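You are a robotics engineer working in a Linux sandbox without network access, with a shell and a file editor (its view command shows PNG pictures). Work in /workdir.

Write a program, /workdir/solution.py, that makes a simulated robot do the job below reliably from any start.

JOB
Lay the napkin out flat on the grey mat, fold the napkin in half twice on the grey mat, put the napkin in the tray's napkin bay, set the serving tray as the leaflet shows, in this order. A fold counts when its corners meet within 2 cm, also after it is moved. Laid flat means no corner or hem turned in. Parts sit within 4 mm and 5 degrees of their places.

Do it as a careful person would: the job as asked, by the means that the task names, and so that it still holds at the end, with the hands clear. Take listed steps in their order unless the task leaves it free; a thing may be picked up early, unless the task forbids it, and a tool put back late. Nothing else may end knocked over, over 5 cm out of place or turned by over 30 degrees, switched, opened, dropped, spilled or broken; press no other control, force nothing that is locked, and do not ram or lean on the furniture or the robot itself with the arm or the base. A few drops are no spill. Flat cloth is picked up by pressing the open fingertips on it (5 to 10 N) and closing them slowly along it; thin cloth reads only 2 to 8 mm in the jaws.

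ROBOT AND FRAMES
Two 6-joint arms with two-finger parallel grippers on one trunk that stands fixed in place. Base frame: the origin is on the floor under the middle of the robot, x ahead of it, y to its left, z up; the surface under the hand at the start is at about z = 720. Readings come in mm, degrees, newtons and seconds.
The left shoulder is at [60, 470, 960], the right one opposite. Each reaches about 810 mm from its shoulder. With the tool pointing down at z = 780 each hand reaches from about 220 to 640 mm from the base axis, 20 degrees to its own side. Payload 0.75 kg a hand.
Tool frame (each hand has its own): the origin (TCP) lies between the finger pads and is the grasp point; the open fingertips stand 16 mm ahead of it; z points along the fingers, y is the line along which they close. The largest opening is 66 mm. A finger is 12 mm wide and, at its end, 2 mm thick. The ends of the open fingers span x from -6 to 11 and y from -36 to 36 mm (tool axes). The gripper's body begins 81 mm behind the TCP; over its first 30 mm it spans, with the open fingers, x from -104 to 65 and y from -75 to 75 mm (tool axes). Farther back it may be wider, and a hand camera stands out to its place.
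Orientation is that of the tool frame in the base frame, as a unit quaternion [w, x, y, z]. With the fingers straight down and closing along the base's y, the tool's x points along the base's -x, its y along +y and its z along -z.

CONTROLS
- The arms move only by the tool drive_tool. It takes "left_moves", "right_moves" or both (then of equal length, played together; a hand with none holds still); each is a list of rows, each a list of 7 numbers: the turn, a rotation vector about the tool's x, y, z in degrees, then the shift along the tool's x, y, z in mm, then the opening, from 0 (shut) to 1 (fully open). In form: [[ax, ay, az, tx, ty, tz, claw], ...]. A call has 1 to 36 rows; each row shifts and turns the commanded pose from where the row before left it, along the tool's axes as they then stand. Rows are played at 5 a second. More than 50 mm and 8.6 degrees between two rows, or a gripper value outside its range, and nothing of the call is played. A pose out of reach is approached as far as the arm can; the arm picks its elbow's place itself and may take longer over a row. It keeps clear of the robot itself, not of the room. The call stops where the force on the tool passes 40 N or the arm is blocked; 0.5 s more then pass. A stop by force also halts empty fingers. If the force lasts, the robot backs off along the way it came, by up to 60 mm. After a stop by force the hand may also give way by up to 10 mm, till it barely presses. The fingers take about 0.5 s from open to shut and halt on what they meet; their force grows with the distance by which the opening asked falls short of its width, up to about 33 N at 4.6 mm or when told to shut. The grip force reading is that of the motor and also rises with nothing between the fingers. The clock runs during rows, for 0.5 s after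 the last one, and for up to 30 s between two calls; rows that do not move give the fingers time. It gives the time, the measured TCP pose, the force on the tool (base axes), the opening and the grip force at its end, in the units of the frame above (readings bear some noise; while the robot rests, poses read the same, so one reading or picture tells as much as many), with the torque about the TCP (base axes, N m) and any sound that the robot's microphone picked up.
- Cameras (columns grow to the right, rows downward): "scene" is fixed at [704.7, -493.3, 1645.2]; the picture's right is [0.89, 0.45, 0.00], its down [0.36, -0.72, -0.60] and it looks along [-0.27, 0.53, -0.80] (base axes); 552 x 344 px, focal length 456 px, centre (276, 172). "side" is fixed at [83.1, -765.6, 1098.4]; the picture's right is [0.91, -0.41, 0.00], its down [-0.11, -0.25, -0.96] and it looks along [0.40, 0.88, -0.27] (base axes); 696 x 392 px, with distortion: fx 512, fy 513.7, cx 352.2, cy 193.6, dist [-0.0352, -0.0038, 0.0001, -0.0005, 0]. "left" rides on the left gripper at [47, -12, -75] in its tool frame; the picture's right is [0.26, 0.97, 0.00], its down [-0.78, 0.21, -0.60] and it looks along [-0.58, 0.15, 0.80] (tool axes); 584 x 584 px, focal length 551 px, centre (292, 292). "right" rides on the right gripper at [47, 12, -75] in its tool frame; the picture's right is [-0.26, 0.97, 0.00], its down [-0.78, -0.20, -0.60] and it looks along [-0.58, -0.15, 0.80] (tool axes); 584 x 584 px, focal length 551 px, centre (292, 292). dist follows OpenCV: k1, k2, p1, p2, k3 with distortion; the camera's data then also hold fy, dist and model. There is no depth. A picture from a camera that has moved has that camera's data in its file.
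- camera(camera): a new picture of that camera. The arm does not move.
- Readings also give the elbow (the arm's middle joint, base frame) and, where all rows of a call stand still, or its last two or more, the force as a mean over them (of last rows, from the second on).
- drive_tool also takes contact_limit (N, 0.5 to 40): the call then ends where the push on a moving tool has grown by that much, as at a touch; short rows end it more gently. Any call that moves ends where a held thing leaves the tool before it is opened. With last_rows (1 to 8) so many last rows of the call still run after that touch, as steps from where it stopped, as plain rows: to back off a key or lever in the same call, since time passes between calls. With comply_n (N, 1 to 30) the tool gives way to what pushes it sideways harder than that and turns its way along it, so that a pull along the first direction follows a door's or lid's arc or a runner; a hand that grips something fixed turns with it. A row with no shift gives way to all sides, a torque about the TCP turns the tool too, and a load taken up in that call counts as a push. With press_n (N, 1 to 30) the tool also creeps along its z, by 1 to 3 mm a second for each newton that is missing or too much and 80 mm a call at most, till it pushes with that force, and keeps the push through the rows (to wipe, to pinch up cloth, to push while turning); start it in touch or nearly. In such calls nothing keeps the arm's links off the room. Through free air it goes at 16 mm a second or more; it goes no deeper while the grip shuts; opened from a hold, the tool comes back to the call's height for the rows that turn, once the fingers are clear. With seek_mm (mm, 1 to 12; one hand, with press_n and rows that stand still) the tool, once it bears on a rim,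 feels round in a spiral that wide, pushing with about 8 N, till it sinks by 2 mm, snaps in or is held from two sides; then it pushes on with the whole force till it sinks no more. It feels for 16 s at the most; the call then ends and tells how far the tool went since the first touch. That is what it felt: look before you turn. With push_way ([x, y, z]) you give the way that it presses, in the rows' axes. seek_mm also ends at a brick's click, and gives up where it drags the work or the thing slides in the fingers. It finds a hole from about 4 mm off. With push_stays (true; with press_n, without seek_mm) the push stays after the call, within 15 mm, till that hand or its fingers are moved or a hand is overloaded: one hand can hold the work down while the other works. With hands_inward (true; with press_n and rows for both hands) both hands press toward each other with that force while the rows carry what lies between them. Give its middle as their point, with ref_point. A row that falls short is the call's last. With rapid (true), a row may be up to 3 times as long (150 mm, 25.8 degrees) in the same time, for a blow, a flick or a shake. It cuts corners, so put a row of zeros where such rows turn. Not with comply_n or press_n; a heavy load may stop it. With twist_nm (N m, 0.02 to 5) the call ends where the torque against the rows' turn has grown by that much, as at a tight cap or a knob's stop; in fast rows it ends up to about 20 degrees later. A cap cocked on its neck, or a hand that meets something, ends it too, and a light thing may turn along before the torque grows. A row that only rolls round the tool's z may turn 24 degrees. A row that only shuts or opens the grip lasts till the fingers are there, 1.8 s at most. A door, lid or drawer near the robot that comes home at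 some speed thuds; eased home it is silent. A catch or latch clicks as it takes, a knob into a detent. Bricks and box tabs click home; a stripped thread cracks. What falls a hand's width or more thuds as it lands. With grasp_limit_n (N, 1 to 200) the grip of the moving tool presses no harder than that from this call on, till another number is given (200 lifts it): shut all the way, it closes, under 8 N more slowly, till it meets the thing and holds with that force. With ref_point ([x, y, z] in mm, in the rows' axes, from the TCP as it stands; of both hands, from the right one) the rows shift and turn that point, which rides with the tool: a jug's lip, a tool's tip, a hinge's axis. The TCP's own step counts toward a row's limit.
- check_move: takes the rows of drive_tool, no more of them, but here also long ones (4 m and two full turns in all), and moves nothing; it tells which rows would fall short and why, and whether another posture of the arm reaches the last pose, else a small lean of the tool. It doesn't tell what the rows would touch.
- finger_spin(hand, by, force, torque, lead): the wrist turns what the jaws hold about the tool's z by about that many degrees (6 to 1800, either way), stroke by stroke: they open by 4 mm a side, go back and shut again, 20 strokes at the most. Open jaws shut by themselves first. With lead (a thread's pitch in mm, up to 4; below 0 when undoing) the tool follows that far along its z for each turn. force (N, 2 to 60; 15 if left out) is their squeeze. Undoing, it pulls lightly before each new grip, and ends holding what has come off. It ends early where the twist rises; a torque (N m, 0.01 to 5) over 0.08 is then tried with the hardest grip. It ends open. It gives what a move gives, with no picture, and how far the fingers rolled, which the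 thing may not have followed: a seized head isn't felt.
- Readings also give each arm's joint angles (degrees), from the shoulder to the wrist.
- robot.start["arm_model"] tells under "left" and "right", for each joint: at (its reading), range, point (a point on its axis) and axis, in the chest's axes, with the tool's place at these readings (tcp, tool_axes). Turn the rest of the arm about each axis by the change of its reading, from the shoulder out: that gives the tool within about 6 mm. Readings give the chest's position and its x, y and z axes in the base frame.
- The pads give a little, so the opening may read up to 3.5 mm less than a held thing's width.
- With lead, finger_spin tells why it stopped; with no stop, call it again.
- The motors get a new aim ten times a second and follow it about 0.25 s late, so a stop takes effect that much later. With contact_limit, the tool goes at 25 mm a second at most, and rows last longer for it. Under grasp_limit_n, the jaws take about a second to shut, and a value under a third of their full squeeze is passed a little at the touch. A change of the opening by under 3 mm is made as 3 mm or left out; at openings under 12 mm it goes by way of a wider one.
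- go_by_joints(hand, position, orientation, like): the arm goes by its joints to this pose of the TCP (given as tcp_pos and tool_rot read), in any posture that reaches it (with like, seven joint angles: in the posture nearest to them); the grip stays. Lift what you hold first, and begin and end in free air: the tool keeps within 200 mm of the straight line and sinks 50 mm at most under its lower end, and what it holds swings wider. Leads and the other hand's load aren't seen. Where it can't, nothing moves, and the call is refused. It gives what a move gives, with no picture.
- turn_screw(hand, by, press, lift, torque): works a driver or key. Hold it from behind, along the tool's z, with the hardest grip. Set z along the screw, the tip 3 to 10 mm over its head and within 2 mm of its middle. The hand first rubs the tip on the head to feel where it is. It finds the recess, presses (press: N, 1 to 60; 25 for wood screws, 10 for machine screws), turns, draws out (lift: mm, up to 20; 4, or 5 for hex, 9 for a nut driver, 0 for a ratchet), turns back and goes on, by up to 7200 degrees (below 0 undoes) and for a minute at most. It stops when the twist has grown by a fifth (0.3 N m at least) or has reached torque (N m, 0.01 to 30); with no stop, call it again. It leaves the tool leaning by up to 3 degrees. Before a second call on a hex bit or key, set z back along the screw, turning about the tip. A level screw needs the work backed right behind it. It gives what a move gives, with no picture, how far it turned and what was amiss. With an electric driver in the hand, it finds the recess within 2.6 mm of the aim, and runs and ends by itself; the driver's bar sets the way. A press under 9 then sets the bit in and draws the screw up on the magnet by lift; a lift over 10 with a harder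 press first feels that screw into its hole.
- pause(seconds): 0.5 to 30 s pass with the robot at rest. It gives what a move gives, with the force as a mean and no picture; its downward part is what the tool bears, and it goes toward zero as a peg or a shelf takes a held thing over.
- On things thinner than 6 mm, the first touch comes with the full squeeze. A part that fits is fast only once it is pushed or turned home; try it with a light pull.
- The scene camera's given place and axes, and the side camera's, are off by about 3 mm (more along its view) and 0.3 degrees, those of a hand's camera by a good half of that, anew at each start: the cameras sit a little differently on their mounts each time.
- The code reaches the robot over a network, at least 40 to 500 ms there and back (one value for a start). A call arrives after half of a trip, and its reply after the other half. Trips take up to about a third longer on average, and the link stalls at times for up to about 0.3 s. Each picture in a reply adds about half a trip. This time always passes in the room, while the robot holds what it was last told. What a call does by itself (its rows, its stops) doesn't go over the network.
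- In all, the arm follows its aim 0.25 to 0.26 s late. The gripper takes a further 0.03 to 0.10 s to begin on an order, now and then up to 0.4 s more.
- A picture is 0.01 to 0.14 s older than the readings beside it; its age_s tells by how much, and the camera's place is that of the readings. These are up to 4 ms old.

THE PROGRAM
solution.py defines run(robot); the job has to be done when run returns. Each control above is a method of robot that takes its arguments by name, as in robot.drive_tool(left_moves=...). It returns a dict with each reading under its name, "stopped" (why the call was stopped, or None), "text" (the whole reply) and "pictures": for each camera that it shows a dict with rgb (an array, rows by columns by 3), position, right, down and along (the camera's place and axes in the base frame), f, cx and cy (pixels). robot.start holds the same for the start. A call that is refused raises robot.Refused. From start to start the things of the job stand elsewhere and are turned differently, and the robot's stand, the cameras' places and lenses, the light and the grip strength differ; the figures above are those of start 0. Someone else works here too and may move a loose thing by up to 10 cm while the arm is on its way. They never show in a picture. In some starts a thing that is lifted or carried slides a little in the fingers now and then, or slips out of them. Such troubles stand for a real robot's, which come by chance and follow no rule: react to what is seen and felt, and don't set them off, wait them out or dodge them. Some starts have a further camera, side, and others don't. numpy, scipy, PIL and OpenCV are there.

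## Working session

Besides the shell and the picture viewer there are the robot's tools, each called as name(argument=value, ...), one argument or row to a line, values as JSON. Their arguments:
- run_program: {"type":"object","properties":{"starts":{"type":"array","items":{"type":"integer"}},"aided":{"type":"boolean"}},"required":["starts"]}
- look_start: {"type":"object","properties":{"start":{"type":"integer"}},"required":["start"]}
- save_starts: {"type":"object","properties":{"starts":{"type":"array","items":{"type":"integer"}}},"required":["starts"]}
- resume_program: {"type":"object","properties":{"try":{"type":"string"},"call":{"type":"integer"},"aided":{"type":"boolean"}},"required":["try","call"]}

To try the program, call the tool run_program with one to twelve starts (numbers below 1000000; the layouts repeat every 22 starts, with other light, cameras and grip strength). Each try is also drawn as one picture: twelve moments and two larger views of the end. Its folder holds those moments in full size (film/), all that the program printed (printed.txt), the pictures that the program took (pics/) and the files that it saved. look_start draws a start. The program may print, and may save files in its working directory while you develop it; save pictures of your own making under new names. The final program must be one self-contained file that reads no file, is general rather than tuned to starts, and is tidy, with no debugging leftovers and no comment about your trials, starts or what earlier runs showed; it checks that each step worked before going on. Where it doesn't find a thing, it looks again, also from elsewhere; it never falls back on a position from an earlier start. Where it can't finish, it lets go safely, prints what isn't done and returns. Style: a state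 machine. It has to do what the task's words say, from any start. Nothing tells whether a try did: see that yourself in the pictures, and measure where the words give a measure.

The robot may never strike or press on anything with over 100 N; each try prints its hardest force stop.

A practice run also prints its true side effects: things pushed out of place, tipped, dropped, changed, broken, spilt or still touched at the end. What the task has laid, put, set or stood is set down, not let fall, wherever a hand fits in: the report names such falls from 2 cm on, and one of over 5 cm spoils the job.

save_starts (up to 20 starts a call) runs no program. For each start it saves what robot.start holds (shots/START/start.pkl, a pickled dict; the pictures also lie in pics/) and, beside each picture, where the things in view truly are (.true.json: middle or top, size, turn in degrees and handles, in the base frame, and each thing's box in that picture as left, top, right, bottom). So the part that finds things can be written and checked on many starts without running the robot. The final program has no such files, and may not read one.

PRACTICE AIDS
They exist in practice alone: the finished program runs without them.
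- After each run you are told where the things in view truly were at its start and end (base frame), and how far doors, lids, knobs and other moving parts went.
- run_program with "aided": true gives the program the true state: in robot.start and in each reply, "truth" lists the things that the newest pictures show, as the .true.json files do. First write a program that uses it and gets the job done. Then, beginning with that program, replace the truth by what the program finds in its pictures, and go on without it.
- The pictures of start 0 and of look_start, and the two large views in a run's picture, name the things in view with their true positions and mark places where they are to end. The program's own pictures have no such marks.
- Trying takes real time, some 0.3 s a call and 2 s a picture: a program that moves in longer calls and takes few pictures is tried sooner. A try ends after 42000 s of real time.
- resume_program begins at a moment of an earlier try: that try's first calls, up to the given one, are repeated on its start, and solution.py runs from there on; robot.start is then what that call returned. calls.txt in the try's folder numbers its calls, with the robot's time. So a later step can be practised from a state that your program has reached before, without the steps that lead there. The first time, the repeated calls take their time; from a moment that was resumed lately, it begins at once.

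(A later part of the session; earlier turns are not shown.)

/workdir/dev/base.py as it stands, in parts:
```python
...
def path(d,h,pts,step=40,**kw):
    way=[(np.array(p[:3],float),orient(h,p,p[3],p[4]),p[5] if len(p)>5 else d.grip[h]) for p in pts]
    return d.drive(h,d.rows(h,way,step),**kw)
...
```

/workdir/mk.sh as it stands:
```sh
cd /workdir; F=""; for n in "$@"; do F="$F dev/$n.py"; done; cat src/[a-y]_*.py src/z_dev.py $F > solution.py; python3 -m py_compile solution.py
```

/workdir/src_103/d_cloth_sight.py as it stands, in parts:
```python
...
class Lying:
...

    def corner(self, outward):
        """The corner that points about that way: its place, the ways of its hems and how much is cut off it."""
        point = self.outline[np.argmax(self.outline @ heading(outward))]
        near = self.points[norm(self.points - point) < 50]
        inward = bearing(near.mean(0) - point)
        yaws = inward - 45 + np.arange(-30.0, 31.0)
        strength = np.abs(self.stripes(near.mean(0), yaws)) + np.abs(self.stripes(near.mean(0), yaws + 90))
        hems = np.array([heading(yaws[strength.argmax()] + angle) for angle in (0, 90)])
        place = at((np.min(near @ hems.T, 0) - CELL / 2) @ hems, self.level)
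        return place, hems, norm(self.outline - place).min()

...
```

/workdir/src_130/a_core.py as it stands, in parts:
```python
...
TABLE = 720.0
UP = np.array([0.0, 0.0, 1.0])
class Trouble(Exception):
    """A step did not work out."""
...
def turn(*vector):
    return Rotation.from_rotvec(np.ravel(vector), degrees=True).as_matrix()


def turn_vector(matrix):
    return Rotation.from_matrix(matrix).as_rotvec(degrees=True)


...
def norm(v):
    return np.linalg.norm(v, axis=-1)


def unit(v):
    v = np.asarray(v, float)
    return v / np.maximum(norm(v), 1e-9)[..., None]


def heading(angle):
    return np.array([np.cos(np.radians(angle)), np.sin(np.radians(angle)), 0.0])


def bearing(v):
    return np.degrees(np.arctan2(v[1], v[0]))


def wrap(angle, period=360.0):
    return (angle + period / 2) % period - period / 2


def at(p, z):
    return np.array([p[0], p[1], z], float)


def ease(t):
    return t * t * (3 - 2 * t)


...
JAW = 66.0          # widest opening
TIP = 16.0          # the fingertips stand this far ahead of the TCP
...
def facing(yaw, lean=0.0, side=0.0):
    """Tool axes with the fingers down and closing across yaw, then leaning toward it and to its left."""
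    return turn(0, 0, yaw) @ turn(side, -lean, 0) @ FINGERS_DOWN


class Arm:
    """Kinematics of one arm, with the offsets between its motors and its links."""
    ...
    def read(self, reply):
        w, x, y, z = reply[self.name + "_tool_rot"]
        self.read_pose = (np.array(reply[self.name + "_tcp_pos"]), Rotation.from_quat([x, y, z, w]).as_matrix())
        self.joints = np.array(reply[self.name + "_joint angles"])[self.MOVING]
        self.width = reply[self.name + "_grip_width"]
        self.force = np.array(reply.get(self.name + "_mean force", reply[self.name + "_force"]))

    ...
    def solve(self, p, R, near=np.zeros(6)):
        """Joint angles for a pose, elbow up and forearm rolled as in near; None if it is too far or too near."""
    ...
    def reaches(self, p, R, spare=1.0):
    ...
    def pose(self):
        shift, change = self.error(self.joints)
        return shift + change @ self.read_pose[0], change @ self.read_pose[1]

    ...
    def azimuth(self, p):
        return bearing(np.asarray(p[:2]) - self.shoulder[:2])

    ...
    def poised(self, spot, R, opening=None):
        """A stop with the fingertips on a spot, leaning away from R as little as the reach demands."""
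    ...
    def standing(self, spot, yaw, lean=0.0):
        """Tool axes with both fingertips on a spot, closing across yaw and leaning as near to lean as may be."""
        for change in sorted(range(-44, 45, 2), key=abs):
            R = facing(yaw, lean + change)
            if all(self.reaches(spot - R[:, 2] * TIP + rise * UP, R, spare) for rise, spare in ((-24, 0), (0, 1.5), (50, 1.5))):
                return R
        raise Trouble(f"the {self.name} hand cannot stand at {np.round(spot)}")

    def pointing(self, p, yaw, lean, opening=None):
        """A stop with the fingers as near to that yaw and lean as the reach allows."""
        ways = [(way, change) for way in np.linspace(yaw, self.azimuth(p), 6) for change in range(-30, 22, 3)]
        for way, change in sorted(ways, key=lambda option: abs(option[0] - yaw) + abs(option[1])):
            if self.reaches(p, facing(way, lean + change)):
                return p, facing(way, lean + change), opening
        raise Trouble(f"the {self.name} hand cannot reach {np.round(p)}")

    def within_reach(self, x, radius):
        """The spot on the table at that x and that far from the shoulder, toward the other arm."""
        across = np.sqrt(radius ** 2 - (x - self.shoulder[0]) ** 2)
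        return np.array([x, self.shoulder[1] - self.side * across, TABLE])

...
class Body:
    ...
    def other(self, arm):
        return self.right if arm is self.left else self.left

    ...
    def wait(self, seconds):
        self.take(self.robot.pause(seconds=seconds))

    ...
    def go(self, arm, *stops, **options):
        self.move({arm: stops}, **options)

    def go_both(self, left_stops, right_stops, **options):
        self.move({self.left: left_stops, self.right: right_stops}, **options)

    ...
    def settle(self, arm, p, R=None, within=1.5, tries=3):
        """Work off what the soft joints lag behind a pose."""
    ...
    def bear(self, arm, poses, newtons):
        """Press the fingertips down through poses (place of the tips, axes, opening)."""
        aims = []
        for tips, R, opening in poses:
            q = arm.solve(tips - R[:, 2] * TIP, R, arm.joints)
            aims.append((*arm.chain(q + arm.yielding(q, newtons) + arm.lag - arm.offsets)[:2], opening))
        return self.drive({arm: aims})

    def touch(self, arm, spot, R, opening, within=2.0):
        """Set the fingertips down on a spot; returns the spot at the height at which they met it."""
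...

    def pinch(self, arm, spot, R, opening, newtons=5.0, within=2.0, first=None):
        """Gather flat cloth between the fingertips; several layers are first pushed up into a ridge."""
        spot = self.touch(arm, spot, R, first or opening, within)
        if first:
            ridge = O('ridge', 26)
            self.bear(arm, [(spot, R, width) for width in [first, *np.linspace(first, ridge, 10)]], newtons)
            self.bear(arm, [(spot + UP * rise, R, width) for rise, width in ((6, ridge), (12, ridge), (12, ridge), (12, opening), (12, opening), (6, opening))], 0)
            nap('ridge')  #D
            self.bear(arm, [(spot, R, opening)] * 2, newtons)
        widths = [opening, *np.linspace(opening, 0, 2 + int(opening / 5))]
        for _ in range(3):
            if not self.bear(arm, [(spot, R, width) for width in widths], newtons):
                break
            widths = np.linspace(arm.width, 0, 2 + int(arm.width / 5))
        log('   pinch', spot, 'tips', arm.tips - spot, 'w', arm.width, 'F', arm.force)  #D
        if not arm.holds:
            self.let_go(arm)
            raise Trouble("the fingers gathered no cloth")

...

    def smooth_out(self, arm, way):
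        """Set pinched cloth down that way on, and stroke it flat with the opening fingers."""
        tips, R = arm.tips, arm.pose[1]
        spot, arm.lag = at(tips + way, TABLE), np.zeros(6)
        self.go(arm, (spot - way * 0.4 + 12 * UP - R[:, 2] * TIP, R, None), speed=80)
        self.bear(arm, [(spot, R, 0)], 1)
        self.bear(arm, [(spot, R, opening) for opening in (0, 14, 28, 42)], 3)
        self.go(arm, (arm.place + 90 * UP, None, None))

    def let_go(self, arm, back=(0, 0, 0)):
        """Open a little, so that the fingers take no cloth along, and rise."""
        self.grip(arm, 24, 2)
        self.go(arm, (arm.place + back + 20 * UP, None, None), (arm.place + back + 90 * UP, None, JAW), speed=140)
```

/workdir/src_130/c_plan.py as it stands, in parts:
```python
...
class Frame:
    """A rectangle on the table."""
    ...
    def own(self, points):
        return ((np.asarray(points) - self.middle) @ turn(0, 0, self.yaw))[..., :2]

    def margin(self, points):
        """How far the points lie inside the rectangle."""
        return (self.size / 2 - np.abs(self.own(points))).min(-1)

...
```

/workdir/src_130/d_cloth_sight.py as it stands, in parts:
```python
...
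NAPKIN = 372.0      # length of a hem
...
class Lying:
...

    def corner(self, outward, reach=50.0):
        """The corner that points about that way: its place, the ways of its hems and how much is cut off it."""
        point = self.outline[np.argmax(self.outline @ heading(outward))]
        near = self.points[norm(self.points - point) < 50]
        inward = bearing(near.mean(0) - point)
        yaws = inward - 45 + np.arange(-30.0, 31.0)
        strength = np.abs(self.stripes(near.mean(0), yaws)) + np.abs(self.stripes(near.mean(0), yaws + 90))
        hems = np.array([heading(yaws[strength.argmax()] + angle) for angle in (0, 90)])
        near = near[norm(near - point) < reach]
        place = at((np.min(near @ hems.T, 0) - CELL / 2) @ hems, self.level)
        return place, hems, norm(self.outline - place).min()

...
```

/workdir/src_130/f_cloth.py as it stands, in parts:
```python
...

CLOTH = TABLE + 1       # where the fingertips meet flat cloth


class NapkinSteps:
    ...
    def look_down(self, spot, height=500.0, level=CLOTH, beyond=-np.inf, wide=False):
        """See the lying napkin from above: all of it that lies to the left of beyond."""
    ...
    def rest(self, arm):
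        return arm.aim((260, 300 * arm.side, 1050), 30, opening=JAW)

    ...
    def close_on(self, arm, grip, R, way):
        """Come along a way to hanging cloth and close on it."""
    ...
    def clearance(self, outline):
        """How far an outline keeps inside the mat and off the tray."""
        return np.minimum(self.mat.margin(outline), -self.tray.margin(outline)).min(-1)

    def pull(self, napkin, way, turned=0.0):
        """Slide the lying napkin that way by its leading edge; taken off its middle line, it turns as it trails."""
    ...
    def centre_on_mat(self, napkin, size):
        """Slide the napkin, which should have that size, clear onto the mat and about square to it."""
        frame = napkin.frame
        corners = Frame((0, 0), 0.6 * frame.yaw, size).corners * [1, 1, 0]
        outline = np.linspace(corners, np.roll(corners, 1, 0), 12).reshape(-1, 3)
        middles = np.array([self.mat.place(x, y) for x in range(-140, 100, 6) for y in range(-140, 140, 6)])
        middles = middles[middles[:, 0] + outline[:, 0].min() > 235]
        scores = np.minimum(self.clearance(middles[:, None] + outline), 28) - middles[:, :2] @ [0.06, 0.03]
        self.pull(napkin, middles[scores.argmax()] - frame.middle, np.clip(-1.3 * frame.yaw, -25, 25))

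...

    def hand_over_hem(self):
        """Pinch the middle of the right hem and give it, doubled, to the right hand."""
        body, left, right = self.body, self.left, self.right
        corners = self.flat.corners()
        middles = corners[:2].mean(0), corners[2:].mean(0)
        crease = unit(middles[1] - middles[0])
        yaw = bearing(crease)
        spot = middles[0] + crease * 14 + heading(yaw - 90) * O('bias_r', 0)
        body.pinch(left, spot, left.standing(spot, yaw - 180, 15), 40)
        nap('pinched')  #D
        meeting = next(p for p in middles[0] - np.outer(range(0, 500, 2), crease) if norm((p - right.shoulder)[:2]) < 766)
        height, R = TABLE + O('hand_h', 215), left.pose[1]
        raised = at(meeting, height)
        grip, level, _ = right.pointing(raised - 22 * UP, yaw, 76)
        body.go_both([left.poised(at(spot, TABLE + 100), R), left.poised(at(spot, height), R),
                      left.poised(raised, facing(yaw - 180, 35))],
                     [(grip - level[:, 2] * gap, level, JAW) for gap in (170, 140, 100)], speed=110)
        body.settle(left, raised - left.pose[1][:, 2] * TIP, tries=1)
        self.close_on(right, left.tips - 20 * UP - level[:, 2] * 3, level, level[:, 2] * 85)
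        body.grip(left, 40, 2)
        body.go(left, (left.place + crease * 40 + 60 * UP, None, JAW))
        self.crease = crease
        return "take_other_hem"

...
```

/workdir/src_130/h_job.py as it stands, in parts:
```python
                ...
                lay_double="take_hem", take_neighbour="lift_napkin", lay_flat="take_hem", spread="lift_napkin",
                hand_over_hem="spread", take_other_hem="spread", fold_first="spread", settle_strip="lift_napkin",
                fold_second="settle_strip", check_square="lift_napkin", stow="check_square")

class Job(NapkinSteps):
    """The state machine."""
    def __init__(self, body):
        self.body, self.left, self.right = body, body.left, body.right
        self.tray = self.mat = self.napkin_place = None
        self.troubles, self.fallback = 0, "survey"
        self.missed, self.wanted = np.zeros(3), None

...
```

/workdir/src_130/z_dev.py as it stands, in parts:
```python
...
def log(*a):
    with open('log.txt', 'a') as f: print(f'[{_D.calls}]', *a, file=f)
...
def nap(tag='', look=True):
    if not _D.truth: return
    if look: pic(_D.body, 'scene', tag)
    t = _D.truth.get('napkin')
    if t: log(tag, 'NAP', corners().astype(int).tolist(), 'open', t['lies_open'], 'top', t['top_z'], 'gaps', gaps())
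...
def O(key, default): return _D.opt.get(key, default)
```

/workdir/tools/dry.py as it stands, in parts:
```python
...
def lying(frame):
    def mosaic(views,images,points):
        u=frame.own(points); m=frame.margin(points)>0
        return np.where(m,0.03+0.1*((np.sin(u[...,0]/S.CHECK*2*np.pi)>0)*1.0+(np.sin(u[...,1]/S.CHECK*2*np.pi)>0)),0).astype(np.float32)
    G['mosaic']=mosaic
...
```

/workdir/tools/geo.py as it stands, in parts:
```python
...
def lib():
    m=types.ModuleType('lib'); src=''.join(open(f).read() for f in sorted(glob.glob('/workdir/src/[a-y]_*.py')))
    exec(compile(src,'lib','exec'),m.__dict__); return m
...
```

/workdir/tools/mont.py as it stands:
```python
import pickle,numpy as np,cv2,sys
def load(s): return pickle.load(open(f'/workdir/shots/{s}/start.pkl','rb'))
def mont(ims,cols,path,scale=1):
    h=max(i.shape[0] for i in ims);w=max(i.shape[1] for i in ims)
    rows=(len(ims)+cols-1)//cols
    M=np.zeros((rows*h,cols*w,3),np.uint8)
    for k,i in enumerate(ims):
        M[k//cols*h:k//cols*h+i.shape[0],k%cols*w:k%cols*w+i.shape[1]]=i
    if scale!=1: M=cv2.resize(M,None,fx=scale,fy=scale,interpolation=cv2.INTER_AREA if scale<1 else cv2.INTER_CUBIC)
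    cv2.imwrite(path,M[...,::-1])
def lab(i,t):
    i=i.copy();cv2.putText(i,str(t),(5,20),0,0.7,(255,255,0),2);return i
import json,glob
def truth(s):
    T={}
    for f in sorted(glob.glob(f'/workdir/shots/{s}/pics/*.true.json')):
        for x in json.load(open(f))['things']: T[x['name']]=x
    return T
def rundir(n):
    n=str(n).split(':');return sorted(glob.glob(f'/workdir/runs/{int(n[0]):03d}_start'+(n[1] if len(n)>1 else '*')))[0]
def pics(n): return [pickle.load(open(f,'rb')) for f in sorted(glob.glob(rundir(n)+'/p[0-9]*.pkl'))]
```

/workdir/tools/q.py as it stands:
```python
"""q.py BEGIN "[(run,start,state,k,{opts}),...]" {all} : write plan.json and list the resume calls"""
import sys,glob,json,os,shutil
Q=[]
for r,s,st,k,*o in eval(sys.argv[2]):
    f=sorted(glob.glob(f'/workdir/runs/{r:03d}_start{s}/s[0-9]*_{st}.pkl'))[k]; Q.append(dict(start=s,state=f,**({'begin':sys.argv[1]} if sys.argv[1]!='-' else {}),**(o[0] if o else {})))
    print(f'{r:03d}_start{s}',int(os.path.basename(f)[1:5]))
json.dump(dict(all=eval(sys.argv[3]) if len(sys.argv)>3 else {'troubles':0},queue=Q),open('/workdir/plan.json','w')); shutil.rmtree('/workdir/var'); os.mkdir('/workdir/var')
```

View /workdir/view/m.png

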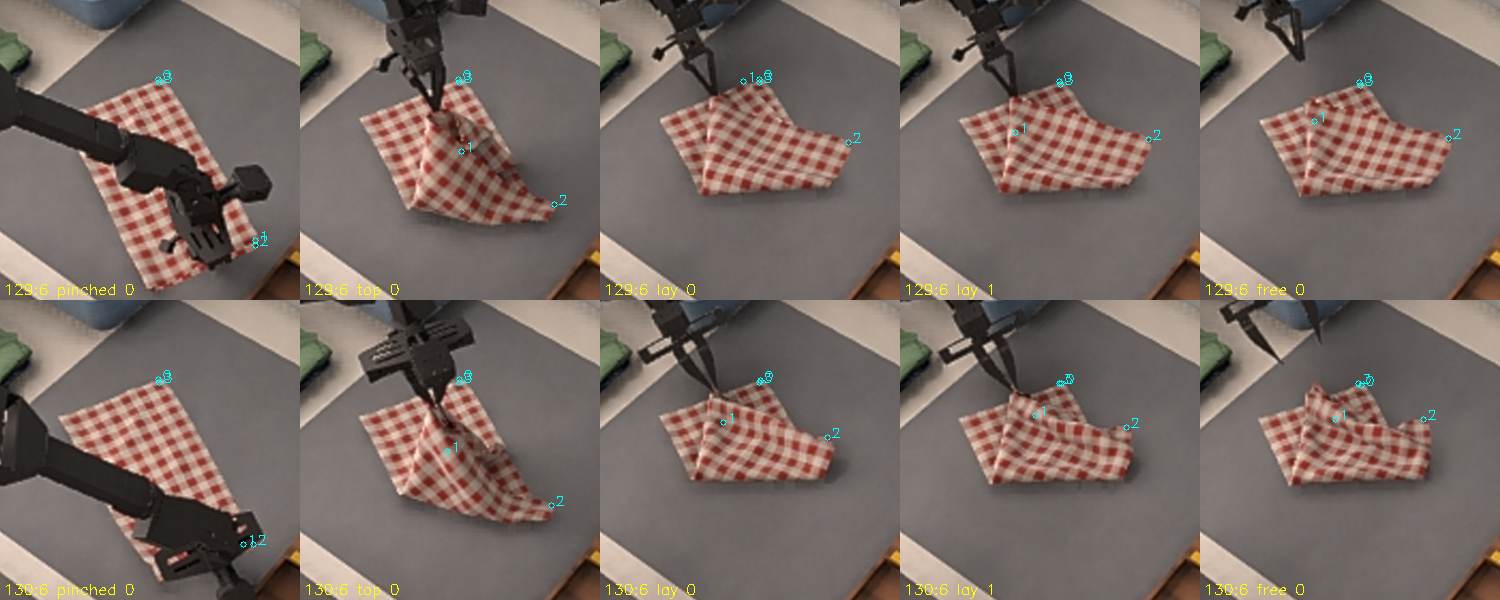

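```bash
cd /workdir && cp -r src src_130 && cat src/c_plan.py && sed -n 1,59p src/d_cloth_sight.py
```

```text
# ------------------------------------------------------ the table from above

CELL = 2.0
PLAN_CORNER, PLAN_CELLS = np.array([130.0, -560.0]), (390, 740)
MAT_SIZE, TRAY_SIZE = np.array([540.0, 560.0]), np.array([330.0, 270.0])
TRAY_TOP, BAY_FLOOR = TABLE + 20, TABLE + 6


def plan(level):
    """A grid of points over the table: rows run along x, columns along y."""
    cells = np.moveaxis(np.indices(PLAN_CELLS), 0, -1)
    return np.dstack([PLAN_CORNER + cells * CELL, np.full(PLAN_CELLS, level)])


def mosaic(views, images, points):
    """What most of the views show at the points."""
    with warnings.catch_warnings(action="ignore"):
        return np.nanmedian([view.shows(image, points) for view, image in zip(views, images)], 0)


def disc(size):
    size = max(int(size), 1) | 1
    return cv2.getStructuringElement(cv2.MORPH_ELLIPSE, (size, size))


def balanced(view):
    """The picture, smoothed a little and rid of its colour cast."""
    rgb = cv2.GaussianBlur(view.rgb.astype(np.float32), (0, 0), 0.9)
    pixels = rgb[view.free() > 0][::7]
    pixels = pixels[(pixels.max(1) < 245) & (pixels.min(1) > 45) & (pixels.min(1) > 0.72 * pixels.max(1))]
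    cast = np.median(pixels / pixels.mean(1, keepdims=True), 0) if len(pixels) > 500 else 1.0
    return rgb / np.float32(cast)


class Frame:
    """A rectangle on the table."""

    def __init__(self, middle, yaw, size):
        self.middle, self.yaw, self.size = at(middle, TABLE), yaw, np.asarray(size)

    def place(self, x, y, z=TABLE):
        return at(self.middle + turn(0, 0, self.yaw) @ [x, y, 0], z)

    def own(self, points):
        return ((np.asarray(points) - self.middle) @ turn(0, 0, self.yaw))[..., :2]

    def margin(self, points):
        """How far the points lie inside the rectangle."""
        return (self.size / 2 - np.abs(self.own(points))).min(-1)

    @property
    def corners(self):
        return np.array([self.place(*(self.size / 2 * signs)) for signs in ([-1, -1], [1, -1], [1, 1], [-1, 1])])

    @classmethod
    def found(cls, evidence, size, yaws):
        """The rectangle of that size whose border has the most evidence inside and the least outside."""
        known = np.isfinite(evidence)
        evidence = np.where(known, evidence, np.mean(evidence[known])).astype(np.float32)
        reach = int(norm(size) / 2 / CELL) + 8
        offsets = np.dstack([*np.indices((2 * reach + 1,) * 2) - reach, np.zeros((2 * reach + 1,) * 2)]) * CELL
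        fits = []
        for yaw in yaws:
            margin = cls(np.zeros(2), yaw, size).margin(offsets)
            ring = np.clip(margin / CELL, -1, 1) * (np.abs(margin) < 10)
            scores = cv2.filter2D(evidence, -1, (2 * ring / np.abs(ring).sum()).astype(np.float32))
            scores[:int(size.min() / 2 / CELL)] = 0
            cell = np.unravel_index(scores.argmax(), scores.shape)
            fits.append((scores[cell], cls(PLAN_CORNER + CELL * np.array(cell), yaw, size)))
        return max(fits, key=lambda fit: fit[0])


def brownness(rgb):
    r, g, b = np.moveaxis(rgb, -1, 0)
    return np.clip((r - b - 2 * np.maximum(np.abs(g - (0.35 * r + 0.65 * b)) - 0.15 * (r - b), 0)) / (r + g + b + 20) / 0.13, 0, 1)


def find_tray(views):
    evidence = mosaic(views, [brownness(balanced(view)) for view in views], plan(TRAY_TOP - 4))
    _, tray = Frame.found(evidence, TRAY_SIZE, np.arange(-42, 43, 3))
    score, tray = Frame.found(evidence, TRAY_SIZE, tray.yaw + np.arange(-2, 2.1, 0.5))
    if score < 0.3:
        raise Trouble("the tray is not seen")
    return tray


def find_mat(views):
    evidence = mosaic(views, [-np.log(balanced(view).mean(2) + 30) for view in views], plan(TABLE))
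    score, mat = Frame.found(evidence, MAT_SIZE, np.arange(-6, 7, 2))
    if score < 0.1:
        raise Trouble("the mat is not seen")
    return mat


# ------------------------------------------------------- seeing the napkin

NAPKIN = 372.0      # length of a hem
CHECK = NAPKIN / 12.5   # period of its pattern


def redness(rgb):
    r, g, b = np.moveaxis(rgb / (rgb.sum(-1, keepdims=True) + 40), -1, 0)
    return r - g - 1.6 * np.abs(g - b - 0.004) - np.maximum(g - b - 0.025, 0)


def checks(red):
    """The red checks of the napkin and the pink ones that adjoin them."""
    pink = cv2.morphologyEx((red > 0.028).astype(np.uint8), cv2.MORPH_OPEN, disc(3))
    strong = cv2.morphologyEx((red > 0.085).astype(np.uint8), cv2.MORPH_OPEN, disc(3))
    _, labels = cv2.connectedComponents(pink)
    return np.isin(labels, np.unique(labels[(strong > 0) & (pink > 0)])).astype(np.uint8)


def outline_in(view, distance):
    """Where a picture shows the napkin (1), something else (0) or nothing that can be told (-1)."""
    per_mm = view.focal[0] / distance
    mask = cv2.morphologyEx(checks(redness(balanced(view))), cv2.MORPH_CLOSE, disc(24 * per_mm))
    mask = cv2.dilate(mask, disc(6 * per_mm)).astype(np.int8)
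    mask[view.free() == 0] = -1
    return mask


def sample(image, pixels, outside):
    u = np.round(pixels).astype(int)
    inside = (u >= 0).all(-1) & (u < image.shape[1::-1]).all(-1)
    return np.where(inside, image[np.where(inside, u[..., 1], 0), np.where(inside, u[..., 0], 0)], outside)


class Hanging:
    """The lower end of the hanging napkin, carved out by its outlines in several views."""

    def __init__(self, views, grip):
        self.views = views
        self.masks = [outline_in(view, norm(view.eye[:2] - grip[:2])) for view in views]
        span = np.arange(-170, 171, 4.0)
        grid = np.stack(np.meshgrid(grip[0] + span, grip[1] + span, np.arange(max(grip[2] - 600, TABLE + 40), grip[2] - 80, 4.0),
                                    indexing="ij"), -1)
        votes = np.array([sample(mask, view.project(grid), -1) for view, mask in zip(views, self.masks)])
        labels, count = ndimage.label((votes != 0).all(0) & ((votes > 0).sum(0) >= 2), np.ones((3, 3, 3)))
        if not count:
            raise Trouble("the napkin is not seen hanging from the hand")
        sizes = np.bincount(labels.ravel())[1:]
        self.tip = self.lowest(grid[np.isin(labels, 1 + np.flatnonzero(sizes > 0.05 * sizes.max()))])
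        # Seen edge-on, the very tip is too thin to show, so one view may miss it.
        self.tip = self.lowest(grid[(norm(grid - self.tip) < 38) & ((votes > 0).sum(0) >= 2)])
        self.sure = all(sample(mask, view.project(self.tip - 12 * UP), -1) >= 0 for view, mask in zip(views, self.masks))

    @staticmethod
    def lowest(points):
        points = points[points[:, 2] < points[:, 2].min() + 3]
        return points[np.argmin(norm(points - np.median(points, 0)))] + UP
```

```bash
cd /workdir && python3 - <<'EOF'
import re
p='src/a_core.py'; s=open(p).read()
a=s.index('    def pinch(self'); b=s.index('    def smooth_out')
s=s[:a]+'''    def close_along(self, arm, spot, R, first, last, newtons):
        """Close the fingertips while they press on a spot."""
        widths = [first, *np.linspace(first, last, 2 + int((first - last) / 5))]
        for _ in range(3):
            if not self.bear(arm, [(spot, R, width) for width in widths], newtons):
                break
            widths = np.linspace(arm.width, last, 2 + int(max(arm.width - last, 0) / 5))

    def pinch(self, arm, spot, R, opening, newtons=5.0, within=2.0):
        """Gather flat cloth between the fingertips."""
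        spot = self.touch(arm, spot, R, opening, within)
        self.close_along(arm, spot, R, opening, 0, newtons)
        log('   pinch', spot, 'tips', arm.tips - spot, 'w', arm.width, 'F', arm.force)  #D
        if not arm.holds:
            self.let_go(arm)
            raise Trouble("the fingers gathered no cloth")

    def pinch_layers(self, arm, spot, R):
        """Gather two layers of cloth into a ridge, until the fingers close on both of them."""
        spot = self.touch(arm, spot, R, JAW)
        for last in O('gathers', (0, 0, 0, 0)):
            self.close_along(arm, spot, R, JAW, last, O('n2', 16))
            log('   pinch', spot, 'tips', arm.tips - spot, 'w', arm.width, 'F', arm.force); nap('ridge')  #D
            if arm.holds and arm.width < 5.5:
                return
            apart = max(arm.width, 20)
            self.bear(arm, [(spot + UP * rise, R, width) for rise, width in
                            ((0, apart), (6, apart), (12, apart), (12, apart), (12, JAW), (12, JAW), (6, JAW))], 0)
        raise Trouble("the fingers did not get both layers")

    def slide(self, arm, spot, goal, yaw, turned=0.0):
        """Press the open fingertips on cloth and take it along to the goal, on an arc if it is to turn."""
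        way, shares = at(goal - spot, 0), ease(np.linspace(0, 1, 4 + int(max(norm(goal - spot) / 18, abs(turned) / 3.5))))
        first, last = arm.standing(spot, yaw - turned / 2), arm.standing(goal, yaw + turned / 2)
        spot = self.touch(arm, spot, first, 40, within=6)
        chords = shares * np.sinc(shares * turned / 360) / np.sinc(turned / 360)
        self.bear(arm, [(spot + turn(0, 0, (t - 1) * turned / 2) @ way * chord, turn(turn_vector(last @ first.T) * t) @ first, 40)
                        for t, chord in zip(shares, chords)], 6)
        self.go(arm, (arm.place + 60 * UP, None, None))

'''+s[b:]
open(p,'w').write(s)

p='src/d_cloth_sight.py'; s=open(p).read()
s=s.replace('''    def corner(self, outward, reach=50.0):''','''    def corner(self, outward):''').replace('''        near = near[norm(near - point) < reach]
''','')
s=s.replace('''    def corners(self):
        return np.array([self.corner(self.frame.yaw + angle)[0] for angle in (-135, -45, 45, 135)])''','''    def corners(self):
        return np.array([self.corner(self.frame.yaw + angle)[0] for angle in (-135, -45, 45, 135)])

    def align(self, yaw):
        """Take the side that is nearest to that yaw for the frame's x axis."""
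        quarters = round((yaw - self.frame.yaw) / 90)
        self.frame = Frame(self.frame.middle, self.frame.yaw + 90 * quarters, np.roll(self.frame.size, quarters))
        return self.frame''')
open(p,'w').write(s)

p='src/f_cloth.py'; s=open(p).read()
a=s.index('    def hand_over_hem')
s=s[:a]+'''    def hand_over(self, edge, crease, height, radius):
        """Pinch the napkin at the middle of an edge and give it, doubled, to the right hand."""
        body, left, right = self.body, self.left, self.right
        yaw, spot = bearing(crease), edge + crease * 14
        body.pinch(left, spot, left.standing(spot, yaw - 180, 15), 40)
        nap('pinched')  #D
        meeting = next(p for p in edge - np.outer(range(-10, 500, 2), crease) if norm((p - right.shoulder)[:2]) < radius)
        raised, R = at(meeting, TABLE + height), left.pose[1]
        grip, level, _ = right.pointing(raised - 22 * UP, yaw, 76)
        body.go_both([left.poised(at(spot, TABLE + height / 2), R), left.poised(at(spot, TABLE + height), R),
                      left.poised(raised, facing(yaw - 180, 35))],
                     [(at(grip - level[:, 2] * gap, max(grip[2] + gap / 4, TABLE + 1.4 * gap)), level, JAW) for gap in (170, 140, 100)], speed=110)
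        body.settle(left, raised - left.pose[1][:, 2] * TIP, tries=1)
        nap('offered')  #D
        self.close_on(right, left.tips - 20 * UP - level[:, 2] * 3, level, level[:, 2] * 85)
        body.grip(left, 40, 2)
        body.go(left, (left.place + crease * 40 + 60 * UP, None, JAW))
        self.crease = crease

    def far_edge(self, distance):
        """The middle of the edge that lies opposite the right hand, that far from it, and the way across it."""
        tips = self.right.tips
        napkin = self.look_down(tips + self.crease * distance, beyond=tips[1] + distance - 30)
        far, near = (napkin.corner(bearing(self.crease) + angle)[0] for angle in (-50, 50))
        along, spot = unit(far - near), (far + near) / 2
        crease = np.cross(UP, along)
        log('   corners', far, near, round(norm(far - near)))  #D
        if abs(norm(far - near) - NAPKIN) > 100:
            raise Trouble("the far edge does not lie open")
        hem = napkin.outline[np.abs((napkin.outline - spot) @ along) < 18]
        return spot + crease * np.percentile((hem - spot) @ crease, 85), crease

    def draw_down(self, span):
        """Lift the napkin by the line between the hands and draw it down taut, so that the halves lie on each other."""
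        body, left, right = self.body, self.left, self.right
        far, near = right.within_reach(575, 762), right.within_reach(338, 712)
        way = unit(near - far)
        crease = np.cross(way, UP)

        def pair(share, height):
            grip = at(far + (near - far) * share, TABLE + max(height + 12, 78))
            spot = at(grip + crease * np.sqrt(span ** 2 - (grip[2] + 10 - TABLE - height) ** 2), TABLE + height)
            return left.poised(spot, facing(bearing(crease))), right.pointing(grip, bearing(crease), 72)

        level = right.tips + unit(at(left.tips - right.tips, 0)) * (span - 10)
        body.go(left, left.poised(level, left.pose[1]), speed=130)
        nap('level')  #D
        body.go_both(*zip(pair(0.8, 205), pair(0.0, 205)) if span < 200 else zip(pair(0.0, 205)), speed=130)
        body.wait(1.0)
        nap('hang')  #D
        body.go_both(*zip(*[pair(*key) for key in O('lay', ((0.05, 172), (0.25, 148), (0.55, 118), (0.8, 70), (1.0, 14)))]), speed=O('speed1', 100))
        nap('laid')  #D
        if not left.holds or not right.holds:
            raise Trouble("the napkin slipped from a hand")
        body.grip(right, 30, 2)
        body.go(right, (right.place - right.pose[1][:, 2] * 70 + 30 * UP, right.pose[1], None), speed=150)
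        body.go(right, self.rest(right), speed=230)
        body.let_go(left, way * 15)
        self.napkin_place, self.napkin_yaw = near + crease * (span + 36) / 2 - way * NAPKIN / 4, bearing(-way)

    def hand_over_hem(self):
        corners = self.flat.corners()
        hem = corners[:2].mean(0)
        self.hand_over(hem, unit(corners[2:].mean(0) - hem), 215, 766)
        return "fold_first"

    def fold_first(self):
        hem, crease = self.far_edge(250)
        spot = hem - crease * 16
        self.body.pinch(self.left, spot, self.left.standing(spot, bearing(crease)), 40)
        nap('pinched')  #D
        self.draw_down(NAPKIN - 36)
        return "settle_strip"

    def look_at_folded(self, size):
        """See the folded napkin, whose frame has its x axis pointing away from the last fold, and check its size."""
        napkin = self.look_down(self.napkin_place, 480, wide=size[1] > 300)
        frame = napkin.align(self.napkin_yaw)
        self.napkin_yaw = frame.yaw
        if np.abs(frame.size - size).max() > 40:
            raise Trouble("the fold is not straight")
        return napkin

    def settle_strip(self):
        """Slide the folded strip wholly onto the mat."""
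        for _ in range(3):
            napkin = self.look_at_folded((NAPKIN / 2, NAPKIN))
            if self.clearance(napkin.outline) > 6:
                nap('strip', False)  #D
                return "turn_strip"
            self.centre_on_mat(napkin, napkin.frame.size + [80, 0])
        raise Trouble("the folded strip does not lie on the mat")

    def swing(self, frame, angle, goal):
        """Turn the folded napkin by drawing one end round: that end which brings it nearest to the goal."""
        options = []
        for side in range(4):
            out, reach = heading(frame.yaw + 90 * side), frame.size[side % 2] / 2 - 34
            spot, lever = frame.middle + out * reach, reach + frame.size @ frame.size / 12 / reach
            for ahead in (0.3, 0.6, 1.0) if frame.size[side % 2] > 0.8 * frame.size.max() else ():
                pivot = spot - lever * (out - np.sign(angle) * ahead * np.cross(UP, out))
                end, middle = (pivot + turn(0, 0, angle) @ (p - pivot) for p in (spot, frame.middle))
                outline = Frame(middle, frame.yaw + angle, frame.size).outline
                worst = min(self.clearance(outline), 10) + sum(min(p[0] - 270, 640 - norm((p - self.left.shoulder)[:2]), 0) for p in (spot, end))
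                options.append((norm(middle - goal) - 6 * worst - 30 * ahead, spot, end, middle))
        _, spot, end, self.napkin_place = min(options, key=lambda option: option[0])
        log('   swing', round(angle), spot, end, 'to', self.napkin_place)  #D
        self.body.slide(self.left, spot, end, self.left.azimuth((spot + end) / 2), angle)
        self.napkin_yaw = frame.yaw + angle

    def strip_place(self, yaw):
        """Where the strip should lie with that yaw, so that its fold can be handed to the right hand."""
        outline = Frame((0, 0), yaw, (NAPKIN / 2, NAPKIN)).outline * [1, 1, 0]
        options = [(max(25 + self.tray.margin(meeting + heading(yaw) * 120), 0) * 4 + way + 0.1 * x, meeting + heading(yaw) * (way + NAPKIN / 4))
                   for x in range(350, 500, 10) for meeting in [self.right.within_reach(x, 752)] for way in range(10, 300, 10)]
        return min(options, key=lambda option: option[0] - 20 * min(self.clearance(option[1] + outline) - 14, 0))[1]

    def turn_strip(self):
        """Turn the strip on the mat until its fold faces the right arm."""
        for _ in range(7):
            napkin = self.look_at_folded((NAPKIN / 2, NAPKIN))
            frame = napkin.frame
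            lack = wrap(STRIP_YAW - frame.yaw)
            goal = self.strip_place(frame.yaw if abs(lack) < 12 else STRIP_YAW)
            log('   lack', round(lack), 'goal', goal)  #D
            if abs(lack) > 12:
                self.swing(frame, lack / np.ceil(abs(lack) / 55), goal)
            elif np.any(np.abs(frame.own(goal)) > (70, 35)) or self.clearance(napkin.outline) < -5:
                self.pull(napkin, goal - frame.middle)
            else:
                self.strip = napkin
                return "hand_over_fold"
        raise Trouble("the strip cannot be turned")

    def hand_over_fold(self):
        corners = self.strip.corners()
        self.hand_over((corners[0] + corners[3]) / 2, heading(self.strip.frame.yaw), O('hand_h2', 100), 752)
        return "fold_second"

    def fold_second(self):
        edge, crease = self.far_edge(90)
        spot = edge - crease * O('in2', 26)
        self.body.pinch_layers(self.left, spot, self.left.standing(spot, bearing(crease), -O('lean2', 20)))
        self.draw_down(NAPKIN / 2 - O('in2', 26) - O('slack2', 20))
        return "check_square"

    def check_square(self):
        napkin = self.square = self.look_at_folded((NAPKIN / 2, NAPKIN / 2))
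        nap('square', False)  #D
        return None
'''
s=s.replace('''CLOTH = TABLE + 1       # where the fingertips meet flat cloth
''','''CLOTH = TABLE + 1       # where the fingertips meet flat cloth
STRIP_YAW = 72.0        # from the first fold to the open edge, for the second fold
''')
s=s.replace('''        corners = Frame((0, 0), 0.6 * frame.yaw, size).corners * [1, 1, 0]
        outline = np.linspace(corners, np.roll(corners, 1, 0), 12).reshape(-1, 3)
''','''        outline = Frame((0, 0), 0.6 * frame.yaw, size).outline * [1, 1, 0]
''')
open(p,'w').write(s)
p='src/c_plan.py'; s=open(p).read()
s=s.replace('''    @classmethod
    def found''','''    @property
    def outline(self):
        return np.linspace(self.corners, np.roll(self.corners, 1, 0), 12).reshape(-1, 3)

    @classmethod
    def found''')
open(p,'w').write(s)
p='src/h_job.py'; s=open(p).read()
s=s.replace('''take_other_hem="spread", fold_first="spread", settle_strip="lift_napkin",
                fold_second="settle_strip",''','''fold_first="spread", settle_strip="lift_napkin", turn_strip="lift_napkin",
                hand_over_fold="turn_strip", fold_second="lift_napkin",''').replace("self.tray = self.mat = self.napkin_place = None","self.tray = self.mat = self.napkin_place = None\n        self.napkin_yaw = 0.0")
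open(p,'w').write(s)
EOF
cat tools/dry.py | head -70
```

```text
"""dry.py [starts] : run the states on a kinematic dummy with ideal sight; prints troubles and rows out of reach"""
import sys,os,tempfile,runpy,json;sys.path.insert(0,'/workdir/tools')
from geo import *
d=tempfile.mkdtemp(suffix='_start0'); os.chdir(d)
G={'__name__':'sol'}; exec(compile(open('/workdir/solution.py').read(),'solution.py','exec'),G); S=types.SimpleNamespace(**G)
UP=S.UP
class Fake:
    class Refused(Exception): pass
    def __init__(s,no):
        s.start=dict(load(no)); s.st={k:v for k,v in s.start.items() if k not in('pictures','text','arm_model')}
        s.arms={n:S.Arm(n,s.start) for n in('left','right')}; s.pose={n:a.read_pose for n,a in s.arms.items()}; s.said=set(); s.near=1e9; s.track=[]
    def say(s,*a):
        if (S._D.state,a[0],a[1]) not in s.said: s.said.add((S._D.state,a[0],a[1])); print('   ',S._D.state,*a)
    def rep(s): return dict(s.st,stopped=None,text='')
    def drive_tool(s,**kw):
        n_=len(kw.get('left_moves',kw.get('right_moves')))
        for k in range(n_):
          for n,a in s.arms.items():
            if n+'_moves' not in kw: continue
            r=kw[n+'_moves'][k]; P,R=s.pose[n]; q=np.array(s.st[n+'_joint angles'])[a.MOVING]
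            if np.linalg.norm(r[:3])>8.6 or np.linalg.norm(r[3:6])>50: s.say('long row',n,r)
            P=P+R@r[3:6]; R=R@S.turn(r[:3]); s.st[n+'_grip_width']=max(r[6]*66,1.2)
            if not a.reaches(P,R,0): s.say('unreachable',n,P,a.solve(P,R))
            q2=a.solve(P,R,q)
            if q2 is not None:
                if abs(q2-q).max()>30: s.say('jump',n,q,q2)
                q=q2
            s.pose[n]=(P,R); x,y,z,w=Rot.from_matrix(R).as_quat()
            s.st.update({n+'_tcp_pos':P,n+'_tool_rot':[w,x,y,z],n+'_joint angles':np.insert(q,2,0)})
          B={n:s.balls(n) for n in s.arms}; g=(np.linalg.norm(B['left'][:,None,:3]-B['right'][None,:,:3],axis=-1)-B['left'][:,None,3]-B['right'][None,:,3]).min()
          if g<10: s.say('arms near','',round(g),s.pose['left'][0],s.pose['right'][0])
          for n in B:
              low=(B[n][2:,2]-B[n][2:,3]).min()
              if low<742: s.say('body low',n,round(low),s.pose[n][0])
          s.track.append((S._D.state,B))
        s.st['time']+=0.5+0.2*n_
        return s.rep()
    def balls(s,n):
        a=s.arms[n]; P,R=s.pose[n]; q=np.array(s.st[n+'_joint angles'])[a.MOVING]; pl=a.chain(q)[3]
        H=np.array([[0,0,8,8],[0,0,-40,26],[-30,0,-96,44],[0,0,-96,38],[0,0,-150,35],[0,0,-200,35],[0,60,-96,20],[0,-60,-96,20],[55,-12*a.side,-85,28]],float)
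        return np.array([[*(P+R@h[:3]),h[3]] for h in H]+[[*(pl[2]+(pl[3]-pl[2])*t),35] for t in np.linspace(0,1,7)])
    def pause(s,seconds): s.st['time']+=seconds; return s.rep()
    def camera(s,camera): return dict(pictures={camera:s.start['pictures']['left']},text='')
rng=np.random.default_rng(int(os.environ.get('SEED',0)))
def lying(frame):
    def mosaic(views,images,points):
        u=frame.own(points); m=frame.margin(points)>0
        return np.where(m,0.03+0.1*((np.sin(u[...,0]/S.CHECK*2*np.pi)>0)*1.0+(np.sin(u[...,1]/S.CHECK*2*np.pi)>0)),0).astype(np.float32)
    G['mosaic']=mosaic
class Hang:
    def __init__(s,views,grip):
        s.tip=grip+[*rng.uniform(-55,55,2),-(Hang.L.pop(0) if Hang.L else 490)]; s.sure=True; s.h=S.heading(rng.uniform(0,180))
    def section(s,h): return s.tip+UP*h,s.h*h
G['Hanging']=Hang; G['save_state']=lambda *a:None; G['pickle']=types.SimpleNamespace(dump=lambda *a:None,load=pickle.load)
J=S.Job; look=J.look_down
def look_down(self,spot,*a,**k):
    st=S._D.state; N=S.NAPKIN; F=S.Frame; j=rng.uniform(-10,10,3)*[1,1,0]; y=rng.uniform(-4,4)
    if st=='lift_napkin': f=F(self.napkin_place,0,(160,160))
    elif st=='take_neighbour':
        c=S.at(self.right.tips,720)+S.heading(rng.uniform(105,125))*rng.uniform(180,310); w=S.bearing(self.right.tips-c); f=F(c+S.heading(w+45)*140,w,(198,198))
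    elif st=='spread':
        self.n=getattr(self,'n',0)+1; f=F(self.napkin_place+j,(-17 if self.n==1 else -7)+y,(N,N))
    elif st=='take_other_hem': f=F(S.at(self.right.tips,720)+self.crease*(N/2-20),S.bearing(self.crease)-90,(N,N))
    elif st=='settle_strip':
        self.m=getattr(self,'m',0)+1; w=S.bearing(self.right.within_reach(575,762)-self.right.within_reach(338,712)); f=F(self.napkin_place+j,w if self.m==1 else -10+y,(N/2,N))
    else: f=F(self.napkin_place+j,y,(N/2,N/2))
    lying(f); return look(self,spot,*a,**k)
J.look_down=look_down
if __name__=='__main__':
  for no in eval(sys.argv[1]):
```

```bash
cd /workdir && python3 - <<'EOF'
p='tools/dry.py'; s=open(p).read()
a=s.index("    elif st=='take_other_hem'"); b=s.index("    lying(f); return")
s=s[:a]+'''    elif st=='fold_first': f=F(S.at(self.right.tips,720)+self.crease*(N/2-20),S.bearing(self.crease)-90,(N,N))
    elif st=='settle_strip':
        self.m=getattr(self,'m',0)+1; f=F(self.napkin_place+j,self.napkin_yaw+y*(self.m>1),(N/2,N))
    elif st=='turn_strip': f=F(self.napkin_place+j,self.napkin_yaw+y,(N/2,N))
    elif st=='fold_second': f=F(S.at(self.right.tips,720)+self.crease*40,S.bearing(self.crease),(N/2,N))
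    else: f=F(self.napkin_place+j,self.napkin_yaw+y,(N/2,N/2))
'''+s[b:]
open(p,'w').write(s)
EOF
tail -12 tools/dry.py; cat > dev/x.py <<'EOF'
def _begin2(self):
    self.napkin_yaw = self.strip.frame.yaw
    return 'turn_strip'
Job.begin2 = _begin2
EOF
sh mk.sh main x; python3 tools/dry.py "[6,10,18,3,5]" 2>&1 | cut -c1-200 | tail -50
```

```text
    elif st=='settle_strip':
        self.m=getattr(self,'m',0)+1; f=F(self.napkin_place+j,self.napkin_yaw+y*(self.m>1),(N/2,N))
    elif st=='turn_strip': f=F(self.napkin_place+j,self.napkin_yaw+y,(N/2,N))
    elif st=='fold_second': f=F(S.at(self.right.tips,720)+self.crease*40,S.bearing(self.crease),(N/2,N))
    else: f=F(self.napkin_place+j,self.napkin_yaw+y,(N/2,N/2))
    lying(f); return look(self,spot,*a,**k)
J.look_down=look_down
if __name__=='__main__':
  for no in eval(sys.argv[1]):
    Hang.L=[300,300] if no%2 else []; T=truth(no); r=Fake(no); S._D.opt={'troubles':0,**(json.loads(sys.argv[2]) if len(sys.argv)>2 else {})}; job=J(S.dev_body(r)); S._D.begun=0; print('start',no)
    t=T['serving tray']; job.tray=S.Frame(t['centre'],t['yaw']+90,S.TRAY_SIZE); job.mat=S.Frame(T['grey mat'].get('top') or T['grey mat']['centre'],0,S.MAT_SIZE); job.napkin_place=job.tray.place(-30,0)
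    job.run(S._D.opt.get('begin','lift_napkin')); print('    time',round(r.st['time']))
start 6
    lift_napkin unreachable left [292.3 -78.6 710.2] [ 63.9  70.3  38.6  10.1  69.  -74.5]
hand_over_fold: the right hand cannot reach [435. 181. 798.]
    time 263
start 10
hand_over_fold: the right hand cannot reach [369. 215. 798.]
    time 269
start 18
    lift_napkin unreachable left [284.7 110.  749.2] [ 58.   34.3 104.3  -0.   39.3 -61.9]
hand_over_fold: the right hand cannot reach [363. 218. 798.]
    time 285
start 3
    turn_strip body low left 741 [601.8 138.3 709.6]
hand_over_fold: the right hand cannot reach [485. 149. 798.]
    time 299
start 5
    hand_over_fold arms near  10 [445.4 183.9 833.1] [436.  163.  806.8]
    time 401
```

```bash
cd /workdir && python3 - <<'EOF'
import sys;sys.path.insert(0,'tools')
from geo import *
S=lib();st=load(0);R=S.Arm('right',st)
print(R.limits)
for z in (760,780,798,820,850):
    row=[]
    for lean in (55,62,68,74,80,86):
        r=max(r for r in range(600,820) if R.reaches(S.at(R.shoulder+S.heading(64)*r,z),S.facing(64,lean)))
        row.append((lean,r,round(z-81*np.cos(np.radians(lean))*-1-65*np.sin(np.radians(lean)))))
    print(z,row)
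print(R.solve(S.at(R.shoulder+S.heading(64)*745,798),S.facing(64,74)))
EOF
```

```text
[[-175.  175.]
 [-104.   70.]
 [   2.  178.]
 [-175.  175.]
 [-105.  126.]
 [-175.  175.]]
760 [(55, 728, 753), (62, 729, 741), (68, 724, 730), (74, 715, 720), (80, 699, 710), (86, 676, 701)]
780 [(55, 738, 773), (62, 741, 761), (68, 738, 750), (74, 731, 740), (80, 719, 730), (86, 701, 721)]
798 [(55, 745, 791), (62, 750, 779), (68, 749, 768), (74, 744, 758), (80, 734, 748), (86, 719, 739)]
820 [(55, 753, 813), (62, 759, 801), (68, 760, 790), (74, 757, 780), (80, 750, 770), (86, 738, 761)]
850 [(55, 759, 843), (62, 768, 831), (68, 771, 820), (74, 771, 810), (80, 766, 800), (86, 758, 791)]
[ 64.    68.15  54.72   0.   -16.87   0.  ]
```

```bash
cd /workdir && python3 - <<'EOF'
p='src/f_cloth.py'; s=open(p).read()
s=s.replace("def hand_over(self, edge, crease, height, radius):","def hand_over(self, edge, crease, height, radius, lean):")
s=s.replace("right.pointing(raised - 22 * UP, yaw, 76)","right.pointing(raised - 22 * UP, yaw, lean)")
s=s.replace("215, 766)","215, 766, 76)").replace("O('hand_h2', 100), 752)","O('hand_h2', 86), 734, 64)").replace("within_reach(x, 752)","within_reach(x, 734)")
s=s.replace("(at(grip - level[:, 2] * gap, max(grip[2] + gap / 4, TABLE + 1.4 * gap)), level, JAW)","(grip - level[:, 2] * gap, level, JAW)")
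open(p,'w').write(s)
EOF
sh mk.sh main x; python3 tools/dry.py "[6,10,18,3,5,0]" 2>&1 | cut -c1-200 | tail -50; python3 tools/q.py begin2 "[(110,6,'fold_second',0,{})]"
```

```text
start 6
    lift_napkin unreachable left [292.3 -78.6 710.2] [ 63.9  70.3  38.6  10.1  69.  -74.5]
    hand_over_fold arms near  10 [437.4 168.5 819.1] [430.1 146.7 792.8]
    time 321
start 10
    hand_over_fold arms near  10 [381.6 197.7 819.1] [375.9 175.4 792.7]
    time 329
start 18
    lift_napkin unreachable left [284.7 110.  749.2] [ 58.   34.3 104.3  -0.   39.3 -61.9]
    hand_over_fold arms near  10 [366.1 205.7 819.1] [357.5 184.2 792.8]
    time 327
start 3
    turn_strip body low left 739 [593.3 127.  710.3]
    hand_over_fold arms near  10 [491.4 132.5 819.1] [483.6 110.6 792.8]
    fold_second body low left 737 [517.  244.4 701.4]
    time 362
start 5
    hand_over_fold arms near  10 [452.1 159.2 819.1] [445.8 136.9 792.8]
    time 402
start 0
    lift_napkin unreachable left [269.8  67.8 736.1] [ 59.4  40.6  95.   10.   44.2 -75.4]
    hand_over_fold arms near  10 [348.  214.6 819.1] [341.6 193.3 792.4]
    time 320
110_start6 218
```

resume_program(
  try="110_start6",
  call=218,
  aided=true,
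)

```text
start 6: the program ran to its end; ended at 581 s after 89 calls; force stops 0; side effects: none; picture: runs/131_start6/film.png
truly, at the start (base frame, mm): napkin middle [356.0, -28.0, 747.0], its own corners [[263.0, 68.0, 727.0], [301.0, -100.0, 727.0], [350.0, -38.0, 797.0], [444.0, 70.0, 727.0]], 21% lying open; grey mat top [518.0, 370.0, 720.0], turned -90.0 degrees; tray's napkin bay top [345.0, -21.0, 726.0], turned -89.0 degrees; serving tray middle [385.0, -20.0, 730.0], turned -89.0 degrees; oil cruet middle [603.0, -199.0, 767.0], turned 83.0 degrees; yellow stopper middle [549.0, -279.0, 733.0], turned 86.0 degrees; salt pot middle [442.0, -247.0, 743.0], turned -38.0 degrees; blue lid middle [480.0, -364.0, 732.0], turned -91.0 degrees; oregano pot middle [357.0, -249.0, 743.0], turned -5.0 degrees; green lid middle [341.0, -349.0, 732.0], turned -11.0 degrees; pepper pot middle [275.0, -221.0, 743.0], turned 3.0 degrees; black lid middle [250.0, -316.0, 732.0], turned 95.0 degrees; caper jar middle [443.0, -525.0, 753.0], turned -90.0 degrees; olive oil tin middle [312.0, -525.0, 740.0], turned 0.0 degrees; sea salt box middle [533.0, -520.0, 740.0], turned -86.0 degrees; shipping label middle [593.0, -645.0, 795.0], turned -90.0 degrees
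truly, at the end (base frame, mm): napkin middle [388.0, 212.0, 731.0], its own corners [[466.0, 297.0, 721.0], [509.0, 200.0, 721.0], [514.0, 154.0, 721.0], [485.0, 271.0, 721.0]], 29% lying open; grey mat top [518.0, 370.0, 720.0], turned -90.0 degrees; tray's napkin bay top [345.0, -21.0, 726.0], turned -89.0 degrees; serving tray middle [385.0, -20.0, 730.0], turned -89.0 degrees; oil cruet middle [603.0, -199.0, 767.0], turned 83.0 degrees; yellow stopper middle [549.0, -279.0, 733.0], turned 86.0 degrees; salt pot middle [442.0, -247.0, 743.0], turned -38.0 degrees; blue lid middle [480.0, -364.0, 732.0], turned -91.0 degrees; oregano pot middle [357.0, -249.0, 743.0], turned -5.0 degrees; green lid middle [341.0, -349.0, 732.0], turned -11.0 degrees; pepper pot middle [275.0, -221.0, 743.0], turned 3.0 degrees; black lid middle [250.0, -316.0, 732.0], turned 95.0 degrees; olive oil tin middle [312.0, -525.0, 740.0], turned 0.0 degrees; caper jar middle [443.0, -525.0, 753.0], turned -90.0 degrees
check_square: the fold is not straight
```

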